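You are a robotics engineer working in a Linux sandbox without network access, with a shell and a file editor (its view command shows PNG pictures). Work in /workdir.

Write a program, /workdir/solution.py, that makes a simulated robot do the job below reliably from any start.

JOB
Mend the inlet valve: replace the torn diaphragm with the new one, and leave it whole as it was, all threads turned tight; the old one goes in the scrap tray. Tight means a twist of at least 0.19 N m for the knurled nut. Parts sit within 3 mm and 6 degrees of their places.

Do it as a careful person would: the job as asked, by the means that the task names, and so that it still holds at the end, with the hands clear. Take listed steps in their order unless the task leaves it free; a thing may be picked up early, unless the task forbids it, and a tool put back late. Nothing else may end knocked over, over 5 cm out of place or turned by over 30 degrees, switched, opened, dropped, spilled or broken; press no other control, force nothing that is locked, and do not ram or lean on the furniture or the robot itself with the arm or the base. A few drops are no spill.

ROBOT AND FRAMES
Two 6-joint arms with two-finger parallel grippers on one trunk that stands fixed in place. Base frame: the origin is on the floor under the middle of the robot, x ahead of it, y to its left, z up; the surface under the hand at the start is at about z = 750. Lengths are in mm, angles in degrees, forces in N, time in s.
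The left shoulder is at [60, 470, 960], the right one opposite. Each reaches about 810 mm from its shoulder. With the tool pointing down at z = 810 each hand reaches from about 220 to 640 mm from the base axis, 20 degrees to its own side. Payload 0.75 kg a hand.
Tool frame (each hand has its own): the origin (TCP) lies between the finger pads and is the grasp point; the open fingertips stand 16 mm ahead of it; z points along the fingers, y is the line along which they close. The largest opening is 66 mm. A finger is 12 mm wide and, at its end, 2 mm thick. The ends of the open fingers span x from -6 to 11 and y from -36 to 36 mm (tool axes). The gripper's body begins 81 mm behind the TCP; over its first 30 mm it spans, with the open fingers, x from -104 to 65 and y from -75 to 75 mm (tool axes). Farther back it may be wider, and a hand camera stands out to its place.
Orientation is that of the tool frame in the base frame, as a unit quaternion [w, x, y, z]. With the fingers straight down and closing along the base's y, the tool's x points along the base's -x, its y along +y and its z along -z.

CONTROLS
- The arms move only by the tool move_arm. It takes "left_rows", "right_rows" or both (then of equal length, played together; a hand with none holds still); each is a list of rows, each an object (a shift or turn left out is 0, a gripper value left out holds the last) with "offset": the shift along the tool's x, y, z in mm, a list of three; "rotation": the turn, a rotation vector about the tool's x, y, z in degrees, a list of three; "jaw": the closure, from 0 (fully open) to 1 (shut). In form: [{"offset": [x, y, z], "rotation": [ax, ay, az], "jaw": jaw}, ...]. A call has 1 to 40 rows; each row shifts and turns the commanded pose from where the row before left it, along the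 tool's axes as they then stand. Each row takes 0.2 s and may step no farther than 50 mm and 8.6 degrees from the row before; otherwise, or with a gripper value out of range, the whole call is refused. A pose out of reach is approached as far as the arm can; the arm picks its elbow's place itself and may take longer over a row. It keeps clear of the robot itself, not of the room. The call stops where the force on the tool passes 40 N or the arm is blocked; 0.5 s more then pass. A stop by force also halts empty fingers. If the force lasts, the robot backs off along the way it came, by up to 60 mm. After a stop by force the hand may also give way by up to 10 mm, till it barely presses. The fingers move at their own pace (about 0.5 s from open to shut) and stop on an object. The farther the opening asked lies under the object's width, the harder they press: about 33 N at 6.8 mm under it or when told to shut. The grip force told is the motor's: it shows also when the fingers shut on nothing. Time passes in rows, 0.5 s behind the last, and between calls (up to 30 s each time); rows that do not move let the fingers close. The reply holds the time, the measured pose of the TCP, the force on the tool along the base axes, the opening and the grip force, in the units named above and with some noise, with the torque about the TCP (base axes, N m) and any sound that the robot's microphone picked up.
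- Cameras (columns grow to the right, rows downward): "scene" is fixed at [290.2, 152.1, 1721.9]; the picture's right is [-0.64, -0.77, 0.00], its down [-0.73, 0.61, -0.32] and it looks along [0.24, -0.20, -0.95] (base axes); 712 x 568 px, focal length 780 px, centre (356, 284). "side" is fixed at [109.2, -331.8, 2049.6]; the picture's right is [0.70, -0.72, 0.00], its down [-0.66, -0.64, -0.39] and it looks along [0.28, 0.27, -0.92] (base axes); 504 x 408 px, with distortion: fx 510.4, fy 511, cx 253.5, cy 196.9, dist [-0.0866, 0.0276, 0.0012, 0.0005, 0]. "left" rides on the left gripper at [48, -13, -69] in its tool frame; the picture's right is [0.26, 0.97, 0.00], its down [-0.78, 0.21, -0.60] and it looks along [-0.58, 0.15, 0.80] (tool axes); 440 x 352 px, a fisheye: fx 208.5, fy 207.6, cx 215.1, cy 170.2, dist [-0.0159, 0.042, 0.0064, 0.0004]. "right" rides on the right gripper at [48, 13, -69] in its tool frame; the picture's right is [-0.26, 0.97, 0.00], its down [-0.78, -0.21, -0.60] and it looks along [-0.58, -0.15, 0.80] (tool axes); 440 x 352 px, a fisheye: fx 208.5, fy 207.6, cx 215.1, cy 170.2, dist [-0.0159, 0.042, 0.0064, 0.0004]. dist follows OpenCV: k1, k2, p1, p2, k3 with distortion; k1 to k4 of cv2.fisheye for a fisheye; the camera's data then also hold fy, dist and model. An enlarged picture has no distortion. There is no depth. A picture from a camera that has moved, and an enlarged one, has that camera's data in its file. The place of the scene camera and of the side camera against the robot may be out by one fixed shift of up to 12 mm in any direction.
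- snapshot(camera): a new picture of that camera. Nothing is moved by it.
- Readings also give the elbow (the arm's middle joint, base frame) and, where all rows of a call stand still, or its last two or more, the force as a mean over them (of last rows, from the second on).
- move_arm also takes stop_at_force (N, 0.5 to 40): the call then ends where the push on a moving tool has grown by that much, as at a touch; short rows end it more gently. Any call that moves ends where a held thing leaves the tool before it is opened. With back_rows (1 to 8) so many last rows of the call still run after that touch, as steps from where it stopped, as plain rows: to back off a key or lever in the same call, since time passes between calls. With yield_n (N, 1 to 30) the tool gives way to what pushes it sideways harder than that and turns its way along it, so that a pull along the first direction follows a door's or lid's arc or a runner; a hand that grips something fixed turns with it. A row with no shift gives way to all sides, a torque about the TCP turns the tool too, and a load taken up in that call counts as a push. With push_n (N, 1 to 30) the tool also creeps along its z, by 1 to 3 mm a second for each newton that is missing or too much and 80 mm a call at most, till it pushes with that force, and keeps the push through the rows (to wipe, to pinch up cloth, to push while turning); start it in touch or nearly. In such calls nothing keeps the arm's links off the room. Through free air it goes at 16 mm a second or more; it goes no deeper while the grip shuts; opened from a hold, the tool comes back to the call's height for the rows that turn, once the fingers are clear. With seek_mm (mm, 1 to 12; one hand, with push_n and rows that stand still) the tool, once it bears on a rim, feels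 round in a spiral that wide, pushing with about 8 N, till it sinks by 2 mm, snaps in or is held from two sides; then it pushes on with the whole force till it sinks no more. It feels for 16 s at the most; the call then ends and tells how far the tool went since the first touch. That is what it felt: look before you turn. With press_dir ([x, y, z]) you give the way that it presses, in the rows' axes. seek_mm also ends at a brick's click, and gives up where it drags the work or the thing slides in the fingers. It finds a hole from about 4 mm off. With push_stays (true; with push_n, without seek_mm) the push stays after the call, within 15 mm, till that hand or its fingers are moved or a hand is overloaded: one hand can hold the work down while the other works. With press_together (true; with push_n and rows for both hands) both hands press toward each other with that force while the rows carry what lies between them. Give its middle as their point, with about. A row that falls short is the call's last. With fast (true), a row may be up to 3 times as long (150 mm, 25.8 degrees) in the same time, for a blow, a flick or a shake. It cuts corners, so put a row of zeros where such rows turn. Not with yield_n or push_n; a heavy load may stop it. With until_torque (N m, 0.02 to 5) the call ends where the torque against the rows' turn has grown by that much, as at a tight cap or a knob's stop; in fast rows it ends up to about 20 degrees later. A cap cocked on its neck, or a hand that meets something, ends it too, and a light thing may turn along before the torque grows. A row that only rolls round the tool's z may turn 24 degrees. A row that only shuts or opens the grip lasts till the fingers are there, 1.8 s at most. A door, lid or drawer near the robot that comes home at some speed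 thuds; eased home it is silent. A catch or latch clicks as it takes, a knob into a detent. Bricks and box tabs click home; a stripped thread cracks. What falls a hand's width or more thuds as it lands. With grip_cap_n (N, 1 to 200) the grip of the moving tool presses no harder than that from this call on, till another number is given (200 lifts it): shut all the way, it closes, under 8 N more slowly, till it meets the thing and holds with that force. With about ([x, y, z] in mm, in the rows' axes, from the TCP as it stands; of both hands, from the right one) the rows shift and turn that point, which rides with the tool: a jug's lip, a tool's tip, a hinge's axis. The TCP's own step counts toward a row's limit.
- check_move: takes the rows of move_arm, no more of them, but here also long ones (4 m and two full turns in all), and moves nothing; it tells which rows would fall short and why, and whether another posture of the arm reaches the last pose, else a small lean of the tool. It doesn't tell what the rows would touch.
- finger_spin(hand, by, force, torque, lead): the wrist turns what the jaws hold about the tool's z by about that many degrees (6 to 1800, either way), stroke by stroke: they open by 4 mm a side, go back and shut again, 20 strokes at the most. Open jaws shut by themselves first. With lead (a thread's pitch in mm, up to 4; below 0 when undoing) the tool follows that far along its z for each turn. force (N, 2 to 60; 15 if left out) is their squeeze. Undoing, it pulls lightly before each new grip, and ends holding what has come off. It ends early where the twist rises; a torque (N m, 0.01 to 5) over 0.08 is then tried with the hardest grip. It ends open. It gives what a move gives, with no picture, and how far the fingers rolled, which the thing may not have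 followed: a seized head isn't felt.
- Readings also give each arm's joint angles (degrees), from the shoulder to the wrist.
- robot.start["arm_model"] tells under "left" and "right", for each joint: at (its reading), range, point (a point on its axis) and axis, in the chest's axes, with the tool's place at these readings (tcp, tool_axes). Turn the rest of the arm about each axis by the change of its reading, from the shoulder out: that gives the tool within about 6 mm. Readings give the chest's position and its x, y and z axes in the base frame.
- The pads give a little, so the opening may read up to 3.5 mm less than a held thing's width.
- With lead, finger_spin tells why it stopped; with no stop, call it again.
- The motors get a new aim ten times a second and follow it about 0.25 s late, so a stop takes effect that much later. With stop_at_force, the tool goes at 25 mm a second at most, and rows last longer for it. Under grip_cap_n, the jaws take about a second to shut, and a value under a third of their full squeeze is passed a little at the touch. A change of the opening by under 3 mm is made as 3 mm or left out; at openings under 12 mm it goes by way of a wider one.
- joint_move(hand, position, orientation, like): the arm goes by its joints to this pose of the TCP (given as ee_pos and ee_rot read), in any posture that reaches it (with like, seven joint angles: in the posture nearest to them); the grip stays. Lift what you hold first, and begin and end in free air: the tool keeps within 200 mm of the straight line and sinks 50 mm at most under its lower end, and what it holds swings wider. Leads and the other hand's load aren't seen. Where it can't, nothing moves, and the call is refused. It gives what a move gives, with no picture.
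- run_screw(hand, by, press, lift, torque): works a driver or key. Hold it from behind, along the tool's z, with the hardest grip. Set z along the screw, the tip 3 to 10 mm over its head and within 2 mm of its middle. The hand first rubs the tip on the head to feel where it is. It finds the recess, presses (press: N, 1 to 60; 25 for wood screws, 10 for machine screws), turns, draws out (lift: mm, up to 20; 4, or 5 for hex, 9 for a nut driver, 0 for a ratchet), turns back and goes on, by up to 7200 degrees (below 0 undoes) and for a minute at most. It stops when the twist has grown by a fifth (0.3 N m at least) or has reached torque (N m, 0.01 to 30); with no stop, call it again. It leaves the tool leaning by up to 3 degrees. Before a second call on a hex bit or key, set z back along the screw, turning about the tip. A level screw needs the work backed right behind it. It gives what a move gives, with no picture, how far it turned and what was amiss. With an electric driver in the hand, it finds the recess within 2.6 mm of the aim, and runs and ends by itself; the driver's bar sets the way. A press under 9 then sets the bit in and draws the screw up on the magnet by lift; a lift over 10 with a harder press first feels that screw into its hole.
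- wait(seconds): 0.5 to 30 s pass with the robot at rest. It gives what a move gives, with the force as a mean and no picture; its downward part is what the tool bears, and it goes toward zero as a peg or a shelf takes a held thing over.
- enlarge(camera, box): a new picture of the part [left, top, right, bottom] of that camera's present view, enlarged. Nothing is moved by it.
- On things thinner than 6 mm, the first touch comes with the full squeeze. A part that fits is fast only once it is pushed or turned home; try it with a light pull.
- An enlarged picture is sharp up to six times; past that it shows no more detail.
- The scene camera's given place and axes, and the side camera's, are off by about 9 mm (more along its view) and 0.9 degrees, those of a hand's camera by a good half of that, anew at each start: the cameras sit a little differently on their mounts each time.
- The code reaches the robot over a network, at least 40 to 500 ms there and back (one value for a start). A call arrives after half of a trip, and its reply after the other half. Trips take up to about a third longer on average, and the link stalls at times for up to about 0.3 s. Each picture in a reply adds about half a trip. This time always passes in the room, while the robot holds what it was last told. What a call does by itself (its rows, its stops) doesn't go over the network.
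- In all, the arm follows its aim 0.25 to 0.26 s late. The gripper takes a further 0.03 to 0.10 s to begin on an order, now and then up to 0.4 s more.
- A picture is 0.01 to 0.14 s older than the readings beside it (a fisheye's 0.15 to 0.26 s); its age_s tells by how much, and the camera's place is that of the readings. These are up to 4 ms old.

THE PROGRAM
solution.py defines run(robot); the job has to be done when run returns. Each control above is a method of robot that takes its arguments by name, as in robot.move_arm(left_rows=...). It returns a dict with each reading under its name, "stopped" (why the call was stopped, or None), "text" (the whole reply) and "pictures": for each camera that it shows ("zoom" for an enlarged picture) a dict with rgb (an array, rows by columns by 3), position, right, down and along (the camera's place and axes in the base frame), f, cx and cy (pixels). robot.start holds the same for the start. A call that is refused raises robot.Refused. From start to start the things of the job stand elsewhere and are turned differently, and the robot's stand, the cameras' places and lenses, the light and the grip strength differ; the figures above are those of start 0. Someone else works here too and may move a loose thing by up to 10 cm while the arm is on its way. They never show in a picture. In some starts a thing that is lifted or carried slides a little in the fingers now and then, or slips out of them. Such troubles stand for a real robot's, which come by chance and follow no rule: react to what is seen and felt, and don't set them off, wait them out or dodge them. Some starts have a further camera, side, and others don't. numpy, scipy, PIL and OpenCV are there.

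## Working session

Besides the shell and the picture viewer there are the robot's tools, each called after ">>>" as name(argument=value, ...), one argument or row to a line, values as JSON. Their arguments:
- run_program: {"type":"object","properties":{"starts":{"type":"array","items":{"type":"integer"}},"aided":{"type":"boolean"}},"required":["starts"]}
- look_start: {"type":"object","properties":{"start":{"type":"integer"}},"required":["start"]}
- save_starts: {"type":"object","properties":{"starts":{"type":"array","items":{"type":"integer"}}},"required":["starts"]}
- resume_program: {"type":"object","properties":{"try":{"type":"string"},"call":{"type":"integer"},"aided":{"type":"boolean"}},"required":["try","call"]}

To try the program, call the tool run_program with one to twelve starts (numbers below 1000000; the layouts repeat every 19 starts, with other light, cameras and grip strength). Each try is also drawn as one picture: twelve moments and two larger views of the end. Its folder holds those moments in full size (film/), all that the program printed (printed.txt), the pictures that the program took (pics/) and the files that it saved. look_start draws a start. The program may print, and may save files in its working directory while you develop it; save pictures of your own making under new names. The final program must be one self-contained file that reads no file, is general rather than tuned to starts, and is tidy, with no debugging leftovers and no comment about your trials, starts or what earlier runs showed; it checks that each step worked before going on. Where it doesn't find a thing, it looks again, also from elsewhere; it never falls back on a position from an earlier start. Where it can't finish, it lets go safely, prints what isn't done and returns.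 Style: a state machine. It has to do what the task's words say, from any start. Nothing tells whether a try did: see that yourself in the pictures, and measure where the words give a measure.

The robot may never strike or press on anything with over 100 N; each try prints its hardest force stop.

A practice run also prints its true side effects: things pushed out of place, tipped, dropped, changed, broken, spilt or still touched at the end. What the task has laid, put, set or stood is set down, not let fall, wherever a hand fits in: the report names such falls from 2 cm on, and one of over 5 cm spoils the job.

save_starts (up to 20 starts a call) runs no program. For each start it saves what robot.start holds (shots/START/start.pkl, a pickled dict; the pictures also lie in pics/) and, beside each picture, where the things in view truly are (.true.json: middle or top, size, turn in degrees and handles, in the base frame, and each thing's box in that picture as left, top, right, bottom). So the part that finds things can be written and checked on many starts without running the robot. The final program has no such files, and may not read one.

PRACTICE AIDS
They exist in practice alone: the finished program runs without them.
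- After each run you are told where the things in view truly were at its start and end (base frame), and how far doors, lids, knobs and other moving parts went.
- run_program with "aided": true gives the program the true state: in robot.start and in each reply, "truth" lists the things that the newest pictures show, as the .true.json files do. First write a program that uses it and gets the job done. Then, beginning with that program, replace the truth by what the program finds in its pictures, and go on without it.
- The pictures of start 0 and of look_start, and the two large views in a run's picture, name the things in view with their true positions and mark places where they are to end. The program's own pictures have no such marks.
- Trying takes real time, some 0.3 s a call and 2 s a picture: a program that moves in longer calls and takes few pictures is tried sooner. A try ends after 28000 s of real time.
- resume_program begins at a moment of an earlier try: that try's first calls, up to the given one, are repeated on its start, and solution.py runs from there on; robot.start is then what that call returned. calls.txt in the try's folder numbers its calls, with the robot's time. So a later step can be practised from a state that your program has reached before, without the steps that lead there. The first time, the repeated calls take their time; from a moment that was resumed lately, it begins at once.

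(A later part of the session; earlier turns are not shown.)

>>> run_program(
  starts=[0],
  aided=true,
)

```text
start 0: the program ran to its end; ended at 3 s after 9 calls; force stops 0; side effects: none; picture: runs/002_start0/film.png
truly, at the start (base frame, mm): inlet valve body middle [527.0, -127.0, 816.0], turned -110.0 degrees; new diaphragm middle [475.0, -358.0, 770.0], turned -3.0 degrees; valve bonnet middle [527.0, -127.0, 832.0], turned -110.0 degrees; solenoid coil middle [516.0, -123.0, 839.0], turned -110.0 degrees; yoke plate middle [527.0, -127.0, 857.0], turned -110.0 degrees; coil plug middle [494.0, -114.0, 842.0], turned -110.0 degrees; knurled nut middle [540.0, -91.0, 869.0], turned -110.0 degrees; knurled nut middle [514.0, -162.0, 869.0], turned -110.0 degrees; inlet scrap top [448.0, 134.0, 763.0], turned -89.0 degrees; scrap tray middle [448.0, 134.0, 770.0], turned -89.0 degrees; inlet valve parts board middle [510.0, -80.0, 754.0], turned -89.0 degrees
truly, at the end (base frame, mm): inlet valve body middle [527.0, -127.0, 816.0], turned -110.0 degrees; new diaphragm middle [475.0, -358.0, 770.0], turned -3.0 degrees; valve bonnet middle [527.0, -127.0, 832.0], turned -110.0 degrees; spacer ring middle [527.0, -127.0, 819.0], turned -110.0 degrees; solenoid coil middle [516.0, -123.0, 839.0], turned -110.0 degrees; yoke plate middle [527.0, -127.0, 857.0], turned -110.0 degrees; coil plug middle [494.0, -114.0, 842.0], turned -110.0 degrees; knurled nut middle [540.0, -91.0, 869.0], turned -110.0 degrees; knurled nut middle [514.0, -162.0, 869.0], turned -110.0 degrees; inlet scrap top [448.0, 134.0, 763.0], turned -89.0 degrees; scrap tray middle [448.0, 134.0, 770.0], turned -89.0 degrees; inlet valve parts board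 middle [510.0, -80.0, 754.0], turned -89.0 degrees
own': array([-0.7284,  0.6079, -0.3161]), 'along': array([ 0.2427, -0.2026, -0.9487]), 'f': 2954.7, 'cx': 1348.1, 'cy': 734.6, 'age_s': 0.074, 'rgb': (568, 712, 3)}
{'position': array([ 290.2,  152.1, 1721.9]), 'right': array([-0.6407, -0.7678,  0.    ]), 'down': array([-0.7284,  0.6079, -0.3161]), 'along': array([ 0.2427, -0.2026, -0.9487]), 'f': 3409.2, 'cx': 1496.4, 'cy': 978.7, 'age_s': 0.049, 'rgb': (568, 712, 3)}
{'position': array([ 290.2,  152.1, 1721.9]), 'right': array([-0.6407, -0.7678,  0.    ]), 'down': array([-0.7284,  0.6079, -0.3161]), 'along': array([ 0.2427, -0.2026, -0.9487]), 'f': 3409.2, 'cx': 1212.4, 'cy': 1197.2, 'age_s': 0.092, 'rgb': (568, 712, 3)}
{'position': array([ 290.2,  152.1, 1721.9]), 'right': array([-0.6407, -0.7678,  0.    ]), 'down': array([-0.7284,  0.6079, -0.3161]), 'along': array([ 0.2427, -0.2026, -0.9487]), 'f': 3165.7, 'cx': 1444.3, 'cy': 421.9, 'age_s': 0.067, 'rgb': (568, 712, 3)}
{'position': array([ 290.2,  152.1, 1721.9]), 'right': array([-0.6407, -0.7678,  0.    ]), 'down': array([-0.7284,  0.6079, -0.3161]), 'along': array([ 0.2427, -0.2026, -0.9487]), 'f': 2770.0, 'cx': 1122.8, 'cy': 546.7, 'age_s': 0.043, 'rgb': (568, 712, 3)}
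{'position': array([ 290.2,  152.1, 1721.9]), 'right': array([-0.6407, -0.7678,  0.    ]), 'down': array([-0.7284,  0.6079, -0.3161]), 'along': array([ 0.2427, -0.2026, -0.9487]), 'f': 2607.1, 'cx': 827.1, 'cy': 715.0, 'age_s': 0.095, 'rgb': (568, 712, 3)}
{'position': array([ 290.2,  152.1, 1721.9]), 'right': array([-0.6407, -0.7678,  0.    ]), 'down': array([-0.7284,  0.6079, -0.3161]), 'along': array([ 0.2427, -0.2026, -0.9487]), 'f': 3165.7, 'cx': 745.5, 'cy': 908.8, 'age_s': 0.044, 'rgb': (568, 712, 3)}
{'position': array([ 290.2,  152.1, 1721.9]), 'right': array([-0.6407, -0.7678,  0.    ]), 'down': array([-0.7284,  0.6079, -0.3161]), 'along': array([ 0.2427, -0.2026, -0.9487]), 'f': 3409.2, 'cx': 185.6, 'cy': 410.7, 'age_s': 0.097, 'rgb': (568, 712, 3)}
4.37 times; it has an f, cx and cy of its own
['Refused', '__class__', '__copy__', '__deepcopy__', '__delattr__', '__dict__', '__dir__', '__doc__', '__eq__', '__firstlineno__', '__format__', '__ge__', '__getattr__', '__getattribute__', '__getstate__', '__gt__', '__hash__', '__init__', '__init_subclass__', '__le__', '__lt__', '__module__', '__ne__', '__new__', '__reduce__', '__reduce_ex__', '__repr__', '__setattr__', '__sizeof__', '__static_attributes__', '__str__', '__subclasshook__', '__weakref__', '_answer', '_n', 'start']
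```

```bash
cd /workdir; ls -R runs/002_start0 | head -50; cat runs/002_start0/calls.txt | head; python3 -c "
import cv2,numpy as np,glob
f=sorted(glob.glob('runs/002_start0/pics/*zoom*.png'));print(f)
ims=[cv2.imread(x) for x in f]
cv2.imwrite('/tmp/m0.png',np.vstack([np.hstack(ims[0:2]),np.hstack(ims[2:4])]))
cv2.imwrite('/tmp/m1.png',np.vstack([np.hstack(ims[4:6]),np.hstack(ims[6:8])]))
cv2.imwrite('/tmp/m2.png',ims[8])
"
```

```text
runs/002_start0:
calls.txt
film
film.png
pics
printed.txt
solution.py

runs/002_start0/film:
00_0s.png
01_0s.png
02_0s.png
03_0s.png
04_0s.png
05_0s.png
06_3s.png
07_3s.png
08_3s.png
09_3s.png
10_3s.png
11_3s.png

runs/002_start0/pics:
000_left.json
000_left.png
000_right.json
000_right.png
000_scene.json
000_scene.png
000_side.json
000_side.png
001_zoom.json
001_zoom.png
002_zoom.json
002_zoom.png
003_zoom.json
003_zoom.png
004_zoom.json
004_zoom.png
005_zoom.json
005_zoom.png
006_zoom.json
006_zoom.png
007_zoom.json
007_zoom.png
008_zoom.json
008_zoom.png
009_zoom.json
009_zoom.png
1 0.1 s enlarge
2 0.5 s enlarge
3 0.8 s enlarge
4 1.1 s enlarge
5 1.4 s enlarge
6 1.7 s enlarge
7 2.0 s enlarge
8 2.4 s enlarge
9 2.7 s enlarge
['runs/002_start0/pics/001_zoom.png', 'runs/002_start0/pics/002_zoom.png', 'runs/002_start0/pics/003_zoom.png', 'runs/002_start0/pics/004_zoom.png', 'runs/002_start0/pics/005_zoom.png', 'runs/002_start0/pics/006_zoom.png', 'runs/002_start0/pics/007_zoom.png', 'runs/002_start0/pics/008_zoom.png', 'runs/002_start0/pics/009_zoom.png']
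```

View /tmp/m0.png

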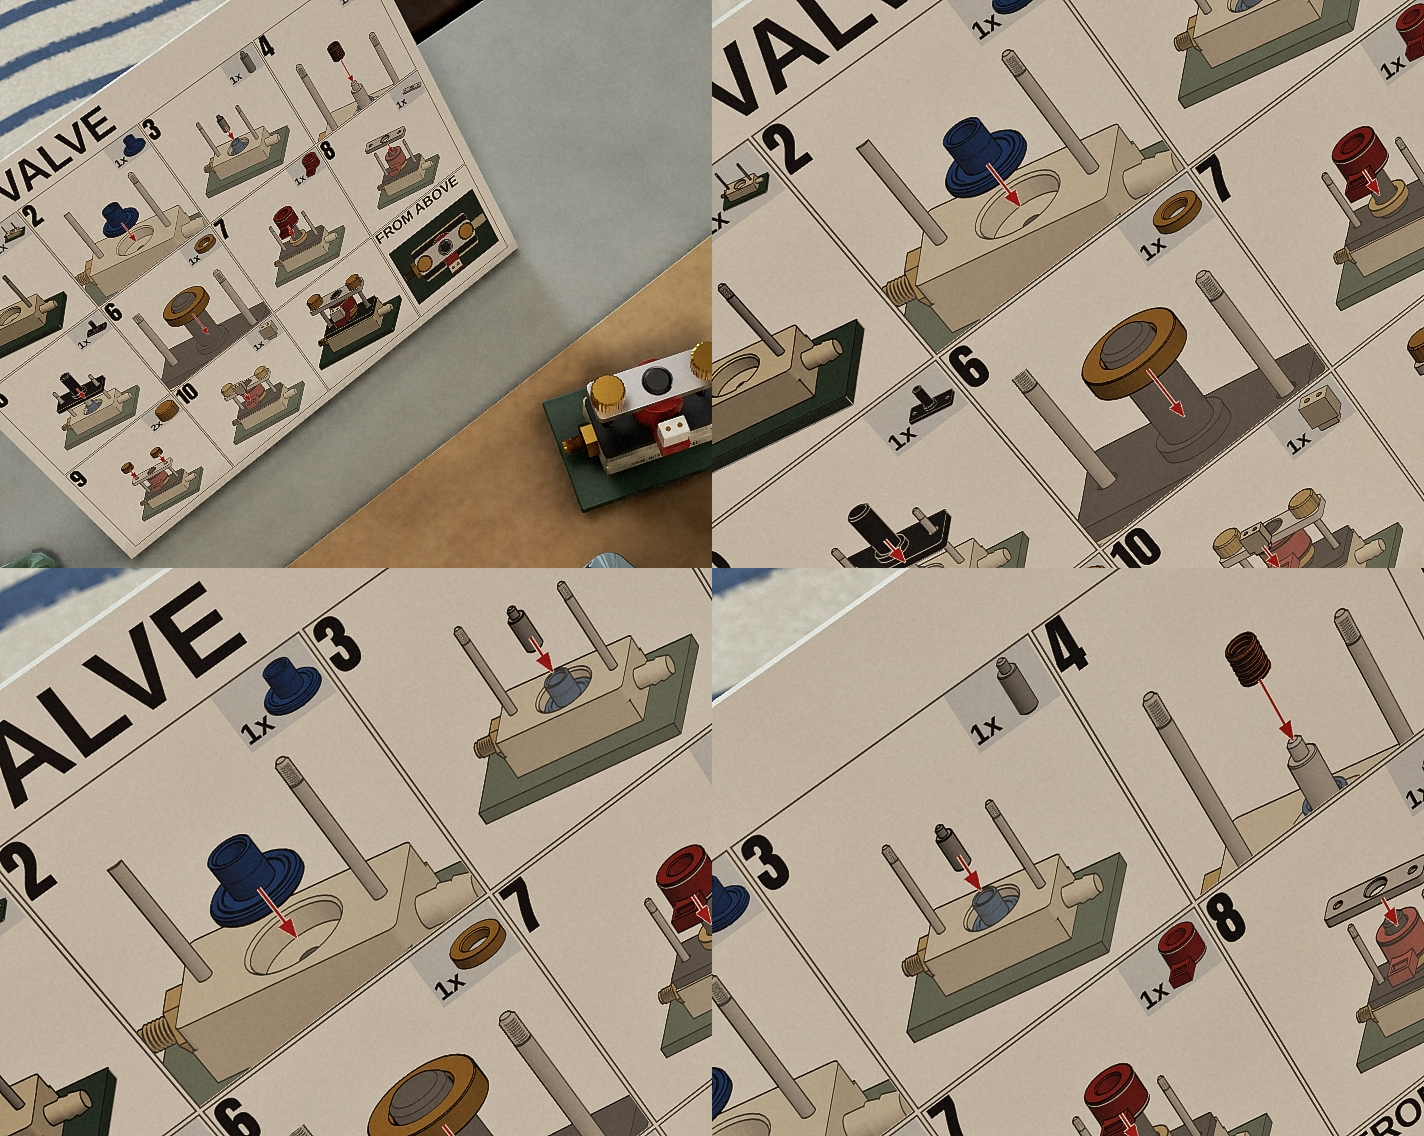

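View /tmp/m1.png

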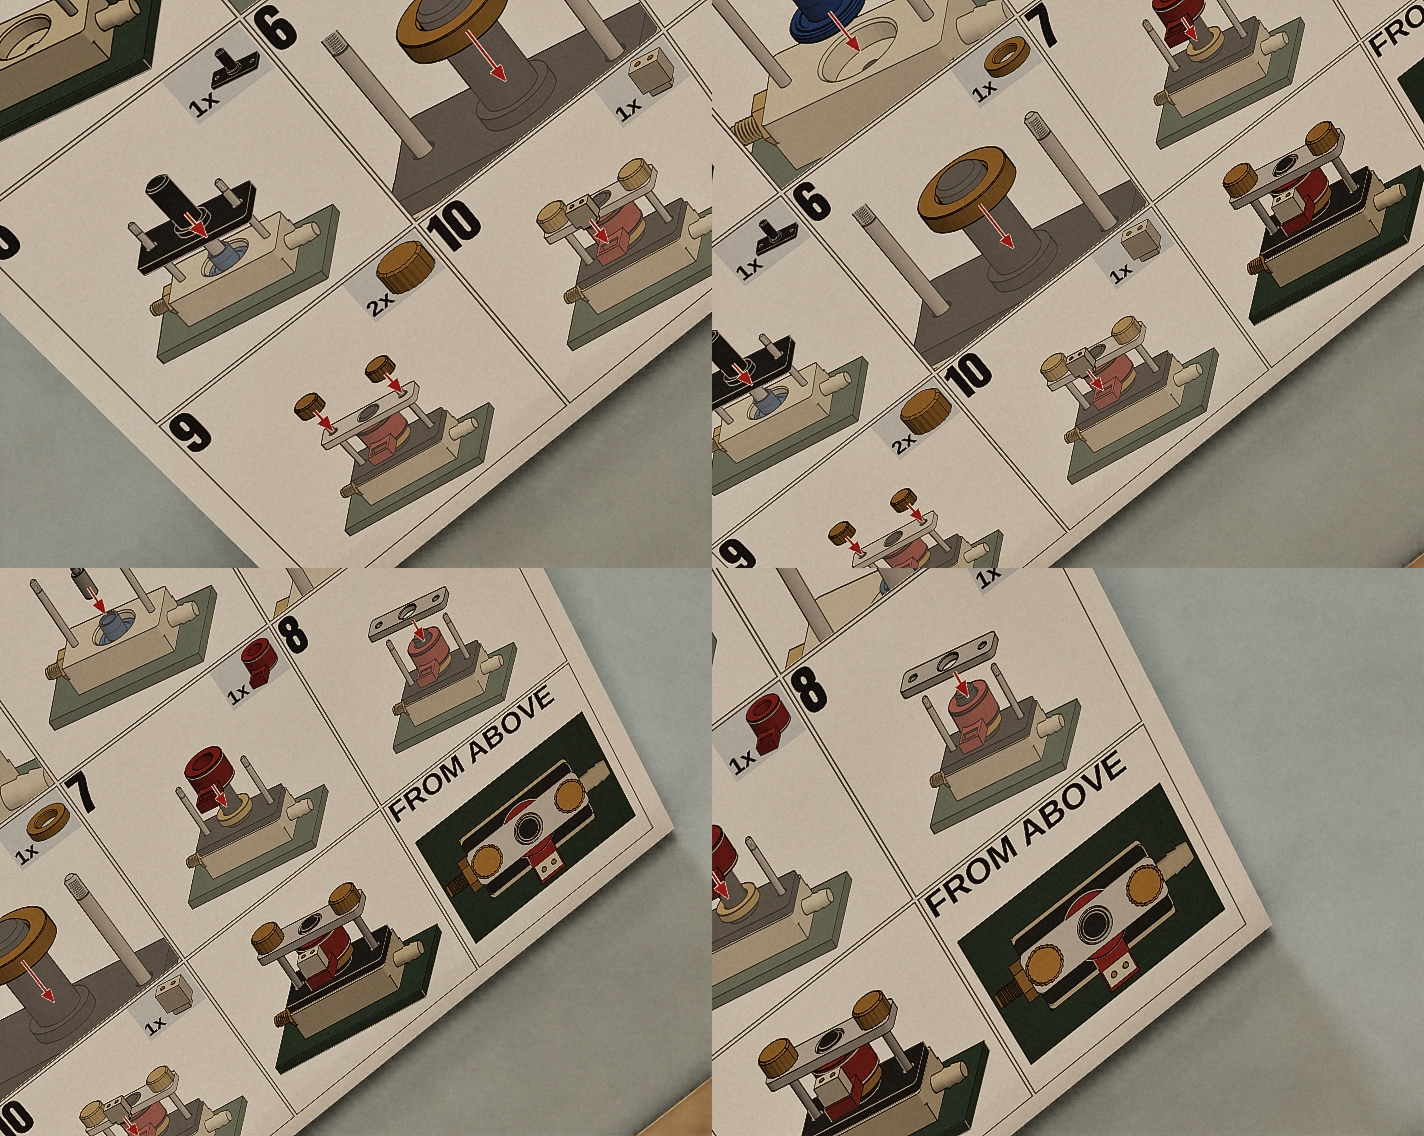

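View /tmp/m2.png

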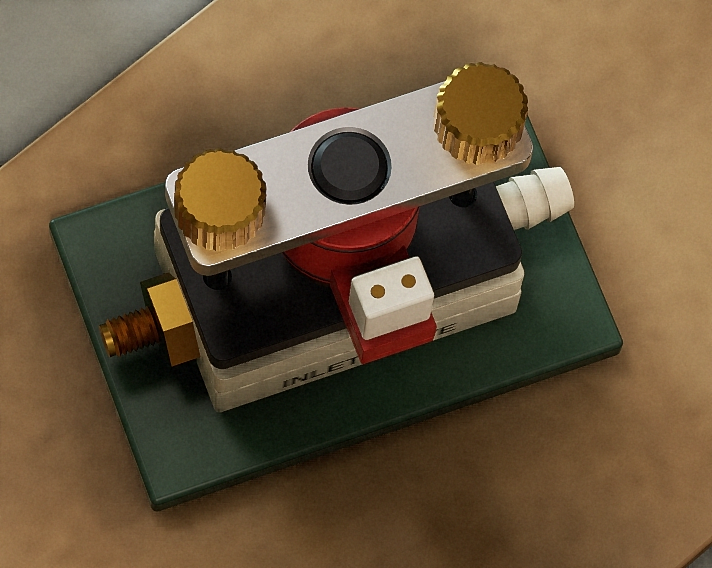

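```bash
cd /workdir; python3 - <<'E'
import json,pickle,numpy as np
for i in range(19):
    s=pickle.load(open(f'/workdir/shots/{i}/start.pkl','rb'))
    th={};nuts={}
    for c in s['pictures']:
        for x in json.load(open(f'/workdir/shots/{i}/pics/000_{c}.true.json'))['things']:
            th[x['name']]=x
    b=th['inlet valve body'];c=np.array(b['centre'][:2]);a=np.radians(b['yaw']);u=np.array([np.cos(a),np.sin(a)])
    S={h:np.array(s['arm_model'][h]['point'][1][:2]) for h in('left','right')}
    d=lambda p:'L%3d R%3d'%(np.linalg.norm(p-S['left']),np.linalg.norm(p-S['right']))
    print('%2d'%i,'valve',d(c),'| nutL',d(c-38*u),'| nutR',d(c+38*u),'| new',d(np.array(th['new diaphragm']['centre'][:2])),'| tray',d(np.array(th['scrap tray']['centre'][:2])), s['chest position'], th['inlet valve parts board']['foot_top_z'], S['left'],th.get('inlet valve leaflet',{}).get('centre'))
E
cat > solution.py <<'E'
import numpy as np, pickle
from scipy.spatial.transform import Rotation as Rot
def pose(r,h):
    q=r[h+'_ee_rot']; return np.array(r[h+'_ee_pos']), Rot.from_quat([q[1],q[2],q[3],q[0]]).as_matrix()
def rows(p0,R0,p1,R1,step=40,ang=8):
    rv=Rot.from_matrix(R0.T@R1).as_rotvec(); n=int(max(1,np.ceil(np.linalg.norm(p1-p0)/step),np.ceil(np.degrees(np.linalg.norm(rv))/ang)))
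    out=[];R=R0
    for i in range(n):
        out.append({'offset':(R.T@(p1-p0)/n).tolist(),'rotation':np.degrees(rv/n).tolist()}); R=R@Rot.from_rotvec(rv/n).as_matrix()
    return out
def show(r,h='right'):
    print(r['t'],r[h+'_ee_pos'],np.round(np.degrees(Rot.from_matrix(pose(r,h)[1]@np.diag([-1,1,-1])).as_rotvec()),2),r[h+'_joint angles'],r[h+'_wrist_force'],r[h+'_moment'],r['stopped'],list(r.get('pictures',{})))
def run(robot):
    r=robot.start; h='right'; p,R=pose(r,h); show(r)
    D=np.diag([-1.,1,-1])
    p1=np.array([490,-160,950.]); 
    print(robot.check_move(right_rows=rows(p,R,p1,D))['text'])
    r=robot.move_arm(right_rows=rows(p,R,p1,D)); print(r['text']); show(r)
    for i in range(2):
        r=robot.move_arm(right_rows=[{}]); show(r)
    r=robot.wait(seconds=2); show(r)
    r=robot.snapshot(camera='right'); print(r['text']); 
    r=robot.enlarge(camera='right',box=[150,60,330,204]); print(r['text']); print({k:v for k,v in r['pictures']['zoom'].items() if k!='rgb'})
    print(r['truth'])
    for ax in range(3):
      for sg in (1,-1):
        print('axis',ax,sg)
        for i in range(8):
            o=[0,0,0];o[ax]=sg*1.5
            r=robot.move_arm(right_rows=[{'offset':o}]); show(r)
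    r=robot.snapshot(camera='right')
    r=robot.enlarge(camera='right',box=[0,100,220,276])
    r=robot.move_arm(right_rows=[{'jaw':1}]); show(r)
    r=robot.snapshot(camera='right')
    r=robot.enlarge(camera='right',box=[150,100,330,244])
E
```

```text
 0 valve L757 R579 | nutL L738 R611 | nutR L778 R548 | new L926 R429 | tray L513 R717 [-0.0, 0.0, 959.8] [750.0, 759.0] [ 60. 470.] None
 1 valve L731 R530 | nutL L694 R541 | nutR L768 R521 | new L898 R425 | tray L485 R707 [-0.1, 0.0, 960.2] [750.0, 759.0] [ 60. 470.] None
 2 valve L661 R589 | nutL L623 R590 | nutR L698 R590 | new L810 R479 | tray L450 R744 [0.0, -0.1, 960.1] [750.0, 759.0] [ 60. 470.] None
 3 valve L793 R504 | nutL L764 R530 | nutR L822 R481 | new L965 R486 | tray L543 R673 [0.1, 0.1, 960.1] [750.0, 759.0] [ 60. 470.] None
 4 valve L675 R524 | nutL L643 R551 | nutR L707 R498 | new L785 R423 | tray L470 R755 [0.2, 0.0, 959.9] [750.0, 759.0] [ 60. 470.] None
 5 valve L674 R548 | nutL L642 R574 | nutR L707 R524 | new L772 R439 | tray L485 R734 [-0.0, 0.1, 960.1] [750.0, 759.0] [ 60. 470.] [754.0, -98.0, 883.0]
 6 valve L746 R542 | nutL L713 R563 | nutR L780 R524 | new L820 R414 | tray L538 R708 [0.0, -0.1, 960.0] [750.0, 759.0] [ 60. 470.] None
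 7 valve L574 R658 | nutL L547 R689 | nutR L601 R627 | new L744 R450 | tray L427 R800 [-0.0, -0.0, 960.0] [750.0, 759.0] [ 60. 470.] None
 8 valve L840 R574 | nutL L831 R609 | nutR L850 R539 | new L837 R420 | tray L584 R708 [-0.0, -0.2, 960.0] [750.0, 759.0] [ 60. 470.] None
 9 valve L588 R659 | nutL L555 R682 | nutR L621 R637 | new L726 R547 | tray L445 R842 [0.1, -0.2, 959.9] [750.0, 759.0] [ 60. 470.] None
10 valve L616 R589 | nutL L589 R621 | nutR L644 R558 | new L781 R473 | tray L482 R711 [0.1, 0.1, 960.1] [750.0, 759.0] [ 60. 470.] None
11 valve L593 R663 | nutL L573 R697 | nutR L615 R629 | new L726 R475 | tray L456 R764 [-0.1, 0.0, 960.0] [750.0, 759.0] [ 60. 470.] None
12 valve L672 R589 | nutL L637 R607 | nutR L708 R572 | new L857 R484 | tray L445 R736 [0.0, -0.0, 959.9] [750.0, 759.0] [ 60. 470.] None
13 valve L720 R564 | nutL L703 R599 | nutR L738 R530 | new L947 R437 | tray L546 R677 [-0.0, 0.1, 960.0] [750.0, 759.0] [ 60. 470.] None
14 valve L708 R586 | nutL L700 R623 | nutR L717 R548 | new L840 R454 | tray L491 R753 [0.1, 0.1, 960.0] [750.0, 759.0] [ 60. 470.] None
15 valve L668 R540 | nutL L636 R567 | nutR L700 R515 | new L761 R455 | tray L447 R751 [0.1, 0.0, 959.9] [750.0, 759.0] [ 60. 470.] None
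16 valve L632 R583 | nutL L597 R605 | nutR L667 R562 | new L485 R698 | tray L418 R788 [-0.0, -0.0, 959.9] [750.0, 759.0] [ 60. 470.] [750.0, 69.0, 883.0]
17 valve L763 R586 | nutL L746 R619 | nutR L781 R554 | new L892 R483 | tray L574 R652 [-0.1, 0.1, 960.1] [750.0, 759.0] [ 60. 470.] None
18 valve L642 R595 | nutL L606 R614 | nutR L678 R577 | new L835 R451 | tray L440 R743 [0.1, -0.1, 960.0] [750.0, 759.0] [ 60. 470.] None
```

>>> run_program(
  starts=[0],
  aided=true,
)

```text
start 0: the program ran to its end; ended at 54 s after 60 calls; force stops 0; side effects: none; picture: runs/003_start0/film.png
truly, at the start (base frame, mm): inlet valve body middle [527.0, -127.0, 816.0], turned -110.0 degrees; new diaphragm middle [475.0, -358.0, 770.0], turned -3.0 degrees; valve bonnet middle [527.0, -127.0, 832.0], turned -110.0 degrees; solenoid coil middle [516.0, -123.0, 839.0], turned -110.0 degrees; yoke plate middle [527.0, -127.0, 857.0], turned -110.0 degrees; coil plug middle [494.0, -114.0, 842.0], turned -110.0 degrees; knurled nut middle [540.0, -91.0, 869.0], turned -110.0 degrees; knurled nut middle [514.0, -162.0, 869.0], turned -110.0 degrees; inlet scrap top [448.0, 134.0, 763.0], turned -89.0 degrees; scrap tray middle [448.0, 134.0, 770.0], turned -89.0 degrees; inlet valve parts board middle [510.0, -80.0, 754.0], turned -89.0 degrees
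truly, at the end (base frame, mm): inlet valve body middle [527.0, -127.0, 816.0], turned -110.0 degrees; new diaphragm middle [475.0, -358.0, 770.0], turned -3.0 degrees; valve bonnet middle [527.0, -127.0, 832.0], turned -110.0 degrees; spacer ring middle [527.0, -127.0, 819.0], turned -110.0 degrees; solenoid coil middle [516.0, -123.0, 839.0], turned -110.0 degrees; yoke plate middle [527.0, -127.0, 857.0], turned -110.0 degrees; coil plug middle [494.0, -114.0, 842.0], turned -110.0 degrees; knurled nut middle [540.0, -91.0, 869.0], turned -110.0 degrees; knurled nut middle [514.0, -162.0, 869.0], turned -110.0 degrees; inlet scrap top [448.0, 134.0, 763.0], turned -89.0 degrees; inlet valve parts board middle [510.0, -80.0, 754.0], turned -89.0 degrees; scrap tray middle [448.0, 134.0, 770.0], turned -89.0 degrees; inlet valve leaflet middle [810.0, 54.0, 883.0], turned -87.0 degrees
[-0.16, 0.23, -0.04] None []
36.4 [490.3, -158.2, 939.7] [-0.92  1.15  0.  ] [35.9, 39.5, 0.0, 53.2, -0.1, 88.7, 35.9] [19.7, 15.3, 2.6] [-0.14, 0.24, 0.02] None []
axis 2 1
37.3 [490.3, -158.3, 938.5] [-0.92  1.15  0.  ] [35.9, 39.4, 0.0, 53.5, -0.1, 88.4, 35.8] [19.9, 16.1, 2.2] [-0.16, 0.25, 0.02] None []
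38.2 [490.1, -158.7, 936.5] [-0.92  1.15  0.  ] [35.9, 39.4, 0.0, 54.1, -0.1, 88.0, 35.8] [19.7, 15.3, 2.6] [-0.2, 0.22, -0.04] None []
39.2 [489.4, -159.1, 934.3] [-0.92  1.15  0.  ] [35.9, 39.2, 0.0, 54.7, -0.1, 87.5, 35.8] [19.8, 15.6, 1.8] [-0.19, 0.2, 0.02] None []
40.1 [489.2, -159.1, 933.7] [-0.92  1.15  0.  ] [35.9, 39.2, 0.0, 54.9, -0.1, 87.4, 35.8] [19.8, 13.7, 1.6] [-0.16, 0.22, -0.02] None []
41.0 [489.6, -159.0, 932.8] [-0.8   1.03  0.  ] [35.9, 39.2, 0.0, 55.1, -0.1, 87.1, 35.8] [19.4, 14.1, 1.0] [-0.16, 0.26, 0.0] None []
41.9 [489.8, -158.9, 932.3] [-0.8   0.92  0.  ] [35.9, 39.2, 0.0, 55.2, -0.1, 86.9, 35.8] [18.4, 13.5, 3.2] [-0.17, 0.25, -0.03] None []
42.8 [490.1, -158.5, 932.2] [-0.69  0.8   0.  ] [35.9, 39.2, 0.0, 55.2, -0.1, 86.7, 35.9] [16.2, 12.0, 1.8] [-0.21, 0.28, -0.03] None []
43.8 [490.5, -158.3, 931.6] [-0.57  0.69  0.  ] [35.9, 39.2, 0.0, 55.3, -0.1, 86.4, 35.9] [16.1, 11.5, 1.5] [-0.14, 0.21, 0.0] None []
axis 2 -1
44.6 [490.6, -158.3, 931.6] [-0.57  0.69  0.  ] [35.9, 39.2, 0.0, 55.3, -0.1, 86.4, 35.9] [4.4, 4.1, -2.8] [0.16, -0.2, -0.03] None []
45.5 [490.6, -158.3, 931.6] [-0.57  0.69  0.  ] [35.9, 39.2, 0.0, 55.3, -0.1, 86.4, 35.8] [10.0, 8.0, -1.7] [0.18, -0.22, -0.04] None []
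46.5 [489.7, -159.1, 931.6] [-0.8   1.03  0.  ] [35.9, 39.2, 0.0, 55.3, -0.1, 86.8, 35.8] [3.9, 4.5, -3.1] [0.19, -0.25, -0.04] None []
47.4 [489.3, -159.3, 931.6] [-0.92  1.15  0.  ] [35.9, 39.2, 0.0, 55.3, -0.1, 86.9, 35.8] [4.1, 3.5, -4.3] [0.19, -0.22, -0.03] None []
48.3 [488.7, -159.8, 932.6] [-1.03  1.26  0.  ] [35.9, 39.2, 0.0, 55.1, -0.1, 87.4, 35.8] [-1.6, -0.8, -6.0] [0.17, -0.25, 0.0] None []
49.2 [488.8, -159.9, 933.8] [-1.03  1.26  0.  ] [35.9, 39.2, 0.0, 54.8, -0.1, 87.6, 35.8] [-2.2, -1.0, -6.2] [0.16, -0.26, 0.01] None []
50.1 [488.9, -159.8, 935.8] [-1.03  1.26  0.  ] [35.9, 39.3, 0.0, 54.4, -0.1, 88.0, 35.8] [-2.4, -1.2, -6.5] [0.15, -0.24, -0.04] None []
51.0 [489.5, -159.4, 937.7] [-1.03  1.15  0.  ] [35.9, 39.3, 0.0, 54.0, -0.1, 88.3, 35.8] [-2.8, -1.8, -6.5] [0.15, -0.23, 0.01] None []
53.0 [489.5, -159.4, 937.7] [-1.03  1.15  0.11] [35.9, 39.3, 0.0, 54.0, -0.1, 88.3, 35.8] [5.5, 5.5, -3.0] [-0.08, -0.03, 0.02] None []
```

```bash
cd /workdir; d=$(ls -d runs/* | tail -1); echo $d; cat $d/printed.txt | cut -c1-900; ls $d/pics
```

```text
runs/003_start0
0.0 [369.3, -253.4, 1074.8] [-0.57  0.69  0.11] [35.0, 4.2, 0.0, 82.0, -0.1, 94.7, 34.9] [0.6, -0.3, 0.1] [0.0, 0.04, 0.01] None ['scene', 'right', 'left', 'side']
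every row is in reach
t: 1.9
left_ee_pos: [282.7, 56.5, 1048.7]
left_ee_rot: [-0.004, 0.003, 1.0, 0.008]
left_wrist_force: [-1.6, 4.4, -3.0]
left_moment: [-0.21, -0.2, 0.02]
left_opening: 66.1
left_grip_force: 0.0
left_joint angles: [61.7, 23.8, 0.0, 59.0, 0.0, 98.3, 61.4]
left_elbow: [143.0, 315.0, 1209.9]
right_ee_pos: [489.8, -160.6, 949.7]
right_ee_rot: [-0.002, 0.0, 1.0, -0.002]
right_wrist_force: [-14.8, -11.3, -3.6]
right_moment: [0.18, -0.23, 0.02]
right_opening: 66.1
right_grip_force: 0.0
right_joint angles: [35.8, 37.7, 0.0, 54.5, -0.1, 88.1, 35.8]
right_elbow: [247.1, -335.0, 1160.9]
right joints allow a turn about the tool's z of: [140.0, -210.0]
chest position: [-0.0, 0.0, 959.8]
chest axes: [[1.0, 0.0, 0.0], [0.0, 1.0, 0.0], [0.0, 0.0, 1.0]]
1.9 [489.8, -160.6, 949.7] [-0.23  0.23  0.  ] [35.8, 37.7, 0.0, 54.5, -0.1, 88.1, 35.8] [-14.8, -11.3, -3.6] [0.18, -0.23, 0.02] None []
2.8 [490.5, -159.9, 949.8] [-0.23  0.11  0.  ] [35.8, 37.9, 0.0, 54.2, -0.1, 88.1, 35.8] [-17.0, -12.0, -4.4] [0.16, -0.25, 0.04] None []
3.7 [490.5, -159.9, 949.8] [-0.23  0.11  0.  ] [35.8, 37.9, 0.0, 54.2, -0.1, 88.1, 35.8] [-16.0, -10.9, -4.8] [0.15, -0.26, 0.0] None []
6.4 [490.5, -159.9, 949.8] [-0.23  0.11  0.  ] [35.8, 37.9, 0.0, 54.2, -0.1, 88.1, 35.8] [-16.5, -11.5, -4.1] [0.18, -0.26, 0.05] None []
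taken
2.02 times; it has an f, cx and cy of its own
{'position': array([ 442.5, -147.2, 1019.4]), 'right': array([ 0.2562,  0.9666, -0.0015]), 'down': array([ 0.7766, -0.205 ,  0.5959]), 'along': array([ 0.5756, -0.1539, -0.8031]), 'f': 421.7, 'cx': 151.0, 'cy': 320.3, 'age_s': 0.208}
[{'name': 'inlet valve body', 'centre': [527.0, -127.0, 816.0], 'size': [150.0, 96.0, 114.0], 'yaw': -110.0, 'tilt': 0, 'foot_top_z': [759.0, 873.0]}, {'name': 'new diaphragm', 'centre': [475.0, -358.0, 770.0], 'size': [38.0, 38.0, 22.0], 'yaw': -3.0, 'tilt': 0, 'foot_top_z': [759.0, 781.0]}, {'name': 'valve bonnet', 'centre': [527.0, -127.0, 832.0], 'size': [96.0, 50.0, 62.0], 'yaw': -110.0, 'tilt': 0, 'foot_top_z': [801.0, 863.0]}, {'name': 'spacer ring', 'centre': [527.0, -127.0, 819.0], 'size': [38.0, 38.0, 9.0], 'yaw': -110.0, 'tilt': 0, 'foot_top_z': [815.0, 824.0]}, {'name': 'solenoid coil', 'centre': [516.0, -123.0, 839.0], 'size': [42.0, 65.0, 30.0], 'yaw': -110.0, 'tilt': 0, 'foot_top_z': [824.0, 854.0]}, {'name': 'yoke plate', 'centre': [527.0, -127.0, 857.0], 'size': [100.0, 30.0, 8.0], 'yaw': -110.0, 'tilt': 0, 'foot_top_z': [853.0, 861.0]}, {'name': 'coil plug', 'centre': [
axis 0 1
7.9 [490.3, -159.7, 949.8] [-0.23  0.11  0.  ] [35.8, 37.8, 0.0, 54.2, -0.1, 88.1, 35.8] [-11.1, -7.7, -2.0] [0.07, -0.07, 0.06] None []
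8.9 [489.6, -159.0, 949.7] [-0.23  0.11  0.  ] [35.9, 37.8, 0.0, 54.3, -0.1, 88.1, 35.9] [4.1, 2.5, 3.0] [-0.15, 0.21, 0.02] None []
9.8 [487.7, -159.7, 945.8] [-0.46  0.46  0.  ] [36.0, 37.8, 0.0, 55.1, -0.1, 87.7, 35.9] [11.3, 7.2, 3.1] [-0.19, 0.21, -0.01] None []
10.7 [486.3, -159.7, 943.7] [-0.57  0.69  0.  ] [36.1, 37.8, 0.0, 55.5, -0.1, 87.6, 36.0] [14.7, 9.7, 2.6] [-0.16, 0.26, 0.05] None []
11.6 [484.6, -160.3, 939.9] [-0.8   1.03  0.  ] [36.1, 37.7, 0.0, 56.4, -0.1, 87.2, 36.1] [19.0, 13.4, 2.1] [-0.16, 0.22, 0.03] None []
12.5 [483.1, -159.6, 939.2] [-0.92  1.03  0.  ] [36.3, 37.6, 0.0, 56.7, -0.1, 87.1, 36.2] [20.3, 12.9, 1.6] [-0.12, 0.16, 0.03] None []
13.4 [481.4, -159.8, 938.9] [-0.92  1.03  0.  ] [36.4, 37.2, 0.0, 57.4, -0.1, 86.7, 36.3] [19.5, 14.4, 2.2] [-0.17, 0.24, 0.03] None []
14.3 [480.3, -160.3, 939.4] [-0.92  1.03  0.  ] [36.4, 36.9, 0.0, 57.8, -0.1, 86.6, 36.4] [19.1, 14.5, 1.8] [-0.21, 0.22, 0.0] None []
axis 0 -1
15.2 [480.4, -160.2, 939.4] [-0.92  1.03  0.  ] [36.4, 36.9, 0.0, 57.8, -0.1, 86.6, 36.4] [6.8, 4.9, -2.5] [0.02, 0.0, -0.03] None []
16.2 [480.4, -160.2, 939.4] [-0.8   1.03  0.  ] [36.4, 37.0, 0.0, 57.8, -0.1, 86.6, 36.4] [2.7, 1.9, -2.9] [0.1, -0.07, -0.06] None []
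17.1 [480.8, -159.9, 940.7] [-0.8   0.92  0.  ] [36.4, 37.0, 0.0, 57.5, -0.1, 86.7, 36.4] [-6.3, -3.6, -4.9] [0.17, -0.26, 0.0] None []
18.0 [482.1, -159.7, 942.8] [-0.69  0.8   0.  ] [36.3, 37.0, 0.0, 57.1, -0.1, 87.0, 36.3] [-7.3, -5.5, -5.4] [0.17, -0.24, 0.0] None []
18.9 [483.6, -159.4, 946.3] [-0.34  0.46  0.  ] [36.3, 37.0, 0.0, 56.4, -0.1, 87.3, 36.2] [-11.6, -8.5, -4.1] [0.19, -0.23, 0.01] None []
19.8 [485.5, -158.3, 951.1] [-0.23  0.11  0.11] [36.2, 37.1, 0.0, 55.3, -0.1, 87.8, 36.1] [-16.1, -10.8, -4.4] [0.16, -0.21, -0.03] None []
20.7 [486.8, -158.8, 951.0] [-0.23  0.11  0.  ] [36.1, 37.3, 0.0, 55.0, -0.1, 87.9, 36.1] [-15.2, -11.8, -4.8] [0.16, -0.2, 0.0] None []
21.6 [487.8, -159.1, 950.5] [-0.23  0.11  0.  ] [36.0, 37.5, 0.0, 54.7, -0.1, 88.0, 35.9] [-16.4, -12.1, -4.1] [0.16, -0.24, -0.02] None []
axis 1 1
22.6 [488.9, -158.2, 950.5] [-0.11  0.11  0.  ] [36.0, 37.8, 0.0, 54.2, -0.1, 88.2, 35.9] [-17.0, -11.6, -4.5] [0.16, -0.25, 0.0] None []
23.5 [489.8, -157.7, 951.1] [-0.11  0.11  0.11] [36.0, 38.0, 0.0, 53.6, -0.1, 88.5, 35.9] [-17.0, -12.2, -4.5] [0.19, -0.21, 0.06] None []
24.4 [490.5, -156.4, 949.6] [-0.23  0.11  0.  ] [36.1, 38.5, 0.0, 53.0, -0.1, 88.7, 36.0] [-16.6, -12.8, -3.9] [0.16, -0.22, 0.05] None []
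25.3 [490.7, -154.3, 950.3] [-0.23  0.11  0.  ] [36.3, 38.9, 0.0, 52.3, -0.1, 89.1, 36.2] [-16.2, -12.4, -3.7] [0.17, -0.26, 0.0] None []
26.2 [490.8, -153.6, 950.8] [-0.23  0.11  0.  ] [36.3, 39.1, 0.0, 51.8, -0.1, 89.3, 36.3] [-16.9, -12.0, -4.5] [0.2, -0.23, 0.02] None []
27.2 [490.6, -152.6, 951.4] [-0.23  0.11  0.  ] [36.4, 39.2, 0.0, 51.4, -0.1, 89.5, 36.4] [-16.2, -12.4, -5.1] [0.16, -0.21, 0.05] None []
28.1 [490.5, -150.8, 950.7] [-0.23  0.11  0.  ] [36.6, 39.4, 0.0, 51.2, -0.1, 89.6, 36.5] [-17.5, -12.7, -4.3] [0.14, -0.27, 0.02] None []
29.0 [491.6, -149.7, 950.4] [-0.23  0.11  0.  ] [36.6, 39.9, 0.0, 50.5, -0.1, 89.9, 36.6] [-17.6, -12.7, -3.6] [0.15, -0.25, 0.04] None []
axis 1 -1
29.9 [491.5, -149.7, 950.4] [-0.23  0.11  0.  ] [36.6, 39.9, 0.0, 50.5, -0.1, 89.8, 36.6] [2.8, 2.1, 2.8] [-0.13, 0.2, 0.01] None []
30.8 [491.2, -150.1, 949.2] [-0.23  0.23  0.  ] [36.6, 39.8, 0.0, 50.8, -0.1, 89.7, 36.6] [7.5, 7.0, 5.2] [-0.19, 0.25, -0.01] None []
31.7 [490.0, -150.6, 946.4] [-0.34  0.34  0.  ] [36.6, 39.8, 0.0, 51.4, -0.1, 89.4, 36.6] [12.6, 8.9, 3.6] [-0.13, 0.24, -0.02] None []
32.6 [489.8, -151.8, 944.8] [-0.57  0.57  0.  ] [36.6, 39.8, 0.0, 51.7, -0.1, 89.4, 36.5] [15.1, 10.9, 3.1] [-0.17, 0.22, -0.05] None []
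33.6 [490.2, -153.6, 942.3] [-0.69  0.69  0.  ] [36.3, 39.8, 0.0, 52.2, -0.1, 89.0, 36.3] [15.3, 11.9, 3.1] [-0.17, 0.27, 0.01] None []
34.5 [489.7, -155.0, 940.3] [-0.8   1.03  0.  ] [36.3, 39.8, 0.0, 52.6, -0.1, 88.9, 36.2] [18.8, 15.1, 1.5] [-0.14, 0.19, -0.02] None []
35.4 [490.4, -156.1, 940.3] [-0.8   1.03  0.  ] [36.1, 39.8, 0.0, 52.7, -0.1, 88.9, 36.1] [19.2, 15.2, 2.2] [-0.16, 0.23, -0.04] None []
36.4 [490.3, -158.2, 939.7] [-0.92  1.15  0.  ] [35.9, 39.5, 0.0, 53.2, -0.1, 88.7, 35.9] [19.7, 15.3, 2.6] [-0.14, 0.24, 0.02] None []
axis 2 1
37.3 [490.3, -158.3, 938.5] [-0.92  1.15  0.  ] [35.9, 39.4, 0.0, 53.5, -0.1, 88.4, 35.8] [19.9, 16.1, 2.2] [-0.16, 0.25, 0.02] None []
38.2 [490.1, -158.7, 936.5] [-0.92  1.15  0.  ] [35.9, 39.4, 0.0, 54.1, -0.1, 88.0, 35.8] [19.7, 15.3, 2.6] [-0.2, 0.22, -0.04] None []
39.2 [489.4, -159.1, 934.3] [-0.92  1.15  0.  ] [35.9, 39.2, 0.0, 54.7, -0.1, 87.5, 35.8] [19.8, 15.6, 1.8] [-0.19, 0.2, 0.02] None []
40.1 [489.2, -159.1, 933.7] [-0.92  1.15  0.  ] [35.9, 39.2, 0.0, 54.9, -0.1, 87.4, 35.8] [19.8, 13.7, 1.6] [-0.16, 0.22, -0.02] None []
41.0 [489.6, -159.0, 932.8] [-0.8   1.03  0.  ] [35.9, 39.2, 0.0, 55.1, -0.1, 87.1, 35.8] [19.4, 14.1, 1.0] [-0.16, 0.26, 0.0] None []
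41.9 [489.8, -158.9, 932.3] [-0.8   0.92  0.  ] [35.9, 39.2, 0.0, 55.2, -0.1, 86.9, 35.8] [18.4, 13.5, 3.2] [-0.17, 0.25, -0.03] None []
42.8 [490.1, -158.5, 932.2] [-0.69  0.8   0.  ] [35.9, 39.2, 0.0, 55.2, -0.1, 86.7, 35.9] [16.2, 12.0, 1.8] [-0.21, 0.28, -0.03] None []
43.8 [490.5, -158.3, 931.6] [-0.57  0.69  0.  ] [35.9, 39.2, 0.0, 55.3, -0.1, 86.4, 35.9] [16.1, 11.5, 1.5] [-0.14, 0.21, 0.0] None []
axis 2 -1
44.6 [490.6, -158.3, 931.6] [-0.57  0.69  0.  ] [35.9, 39.2, 0.0, 55.3, -0.1, 86.4, 35.9] [4.4, 4.1, -2.8] [0.16, -0.2, -0.03] None []
45.5 [490.6, -158.3, 931.6] [-0.57  0.69  0.  ] [35.9, 39.2, 0.0, 55.3, -0.1, 86.4, 35.8] [10.0, 8.0, -1.7] [0.18, -0.22, -0.04] None []
46.5 [489.7, -159.1, 931.6] [-0.8   1.03  0.  ] [35.9, 39.2, 0.0, 55.3, -0.1, 86.8, 35.8] [3.9, 4.5, -3.1] [0.19, -0.25, -0.04] None []
47.4 [489.3, -159.3, 931.6] [-0.92  1.15  0.  ] [35.9, 39.2, 0.0, 55.3, -0.1, 86.9, 35.8] [4.1, 3.5, -4.3] [0.19, -0.22, -0.03] None []
48.3 [488.7, -159.8, 932.6] [-1.03  1.26  0.  ] [35.9, 39.2, 0.0, 55.1, -0.1, 87.4, 35.8] [-1.6, -0.8, -6.0] [0.17, -0.25, 0.0] None []
49.2 [488.8, -159.9, 933.8] [-1.03  1.26  0.  ] [35.9, 39.2, 0.0, 54.8, -0.1, 87.6, 35.8] [-2.2, -1.0, -6.2] [0.16, -0.26, 0.01] None []
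50.1 [488.9, -159.8, 935.8] [-1.03  1.26  0.  ] [35.9, 39.3, 0.0, 54.4, -0.1, 88.0, 35.8] [-2.4, -1.2, -6.5] [0.15, -0.24, -0.04] None []
51.0 [489.5, -159.4, 937.7] [-1.03  1.15  0.  ] [35.9, 39.3, 0.0, 54.0, -0.1, 88.3, 35.8] [-2.8, -1.8, -6.5] [0.15, -0.23, 0.01] None []
53.0 [489.5, -159.4, 937.7] [-1.03  1.15  0.11] [35.9, 39.3, 0.0, 54.0, -0.1, 88.3, 35.8] [5.5, 5.5, -3.0] [-0.08, -0.03, 0.02] None []
000_left.json
000_left.png
000_right.json
000_right.png
000_scene.json
000_scene.png
000_side.json
000_side.png
007_right.json
007_right.png
008_zoom.json
008_zoom.png
065_right.json
065_right.png
066_zoom.json
066_zoom.png
068_right.json
068_right.png
069_zoom.json
069_zoom.png
```

```bash
cd /workdir/runs/003_start0/pics; python3 -c "
import cv2,numpy as np
f=['007_right','008_zoom','065_right','066_zoom','068_right','069_zoom']
ims=[cv2.imread(x+'.png') for x in f];print([i.shape for i in ims])
ims=[cv2.resize(i,(660,528),interpolation=cv2.INTER_CUBIC) for i in ims]
cv2.imwrite('/tmp/m0.png',np.vstack([np.hstack(ims[0:2]),np.hstack(ims[2:4]),np.hstack(ims[4:6])]))
"; cat 008_zoom.json; echo; cat 066_zoom.json; echo; cat 069_zoom.json; echo; cat 007_right.json
```

```text
[(352, 440, 3), (440, 440, 3), (352, 440, 3), (440, 440, 3), (352, 440, 3), (440, 440, 3)]
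{"position": [442.5, -147.2, 1019.4], "right": [0.2562, 0.9666, -0.0015], "down": [0.7766, -0.205, 0.5959], "along": [0.5756, -0.1539, -0.8031], "f": 421.7, "cx": 151.0, "cy": 320.3, "age_s": 0.208}
{"position": [443.1, -145.5, 1007.9], "right": [0.255, 0.9667, -0.0203], "down": [0.7883, -0.1957, 0.5833], "along": [0.56, -0.1648, -0.812], "f": 250.3, "cx": 433.3, "cy": 179.6, "age_s": 0.186}
{"position": [443.1, -145.6, 1007.9], "right": [0.2545, 0.9669, -0.0202], "down": [0.7884, -0.1953, 0.5833], "along": [0.5601, -0.1644, -0.812], "f": 447.3, "cx": 151.2, "cy": 214.8, "age_s": 0.189}
{"position": [442.5, -147.2, 1019.4], "right": [0.2562, 0.9666, -0.0015], "down": [0.7766, -0.205, 0.5959], "along": [0.5756, -0.1539, -0.8031], "f": 208.5, "cx": 215.1, "cy": 170.2, "fy": 207.6, "dist": [-0.0159, 0.042, 0.0064, 0.0004], "model": "fisheye", "age_s": 0.175}
```

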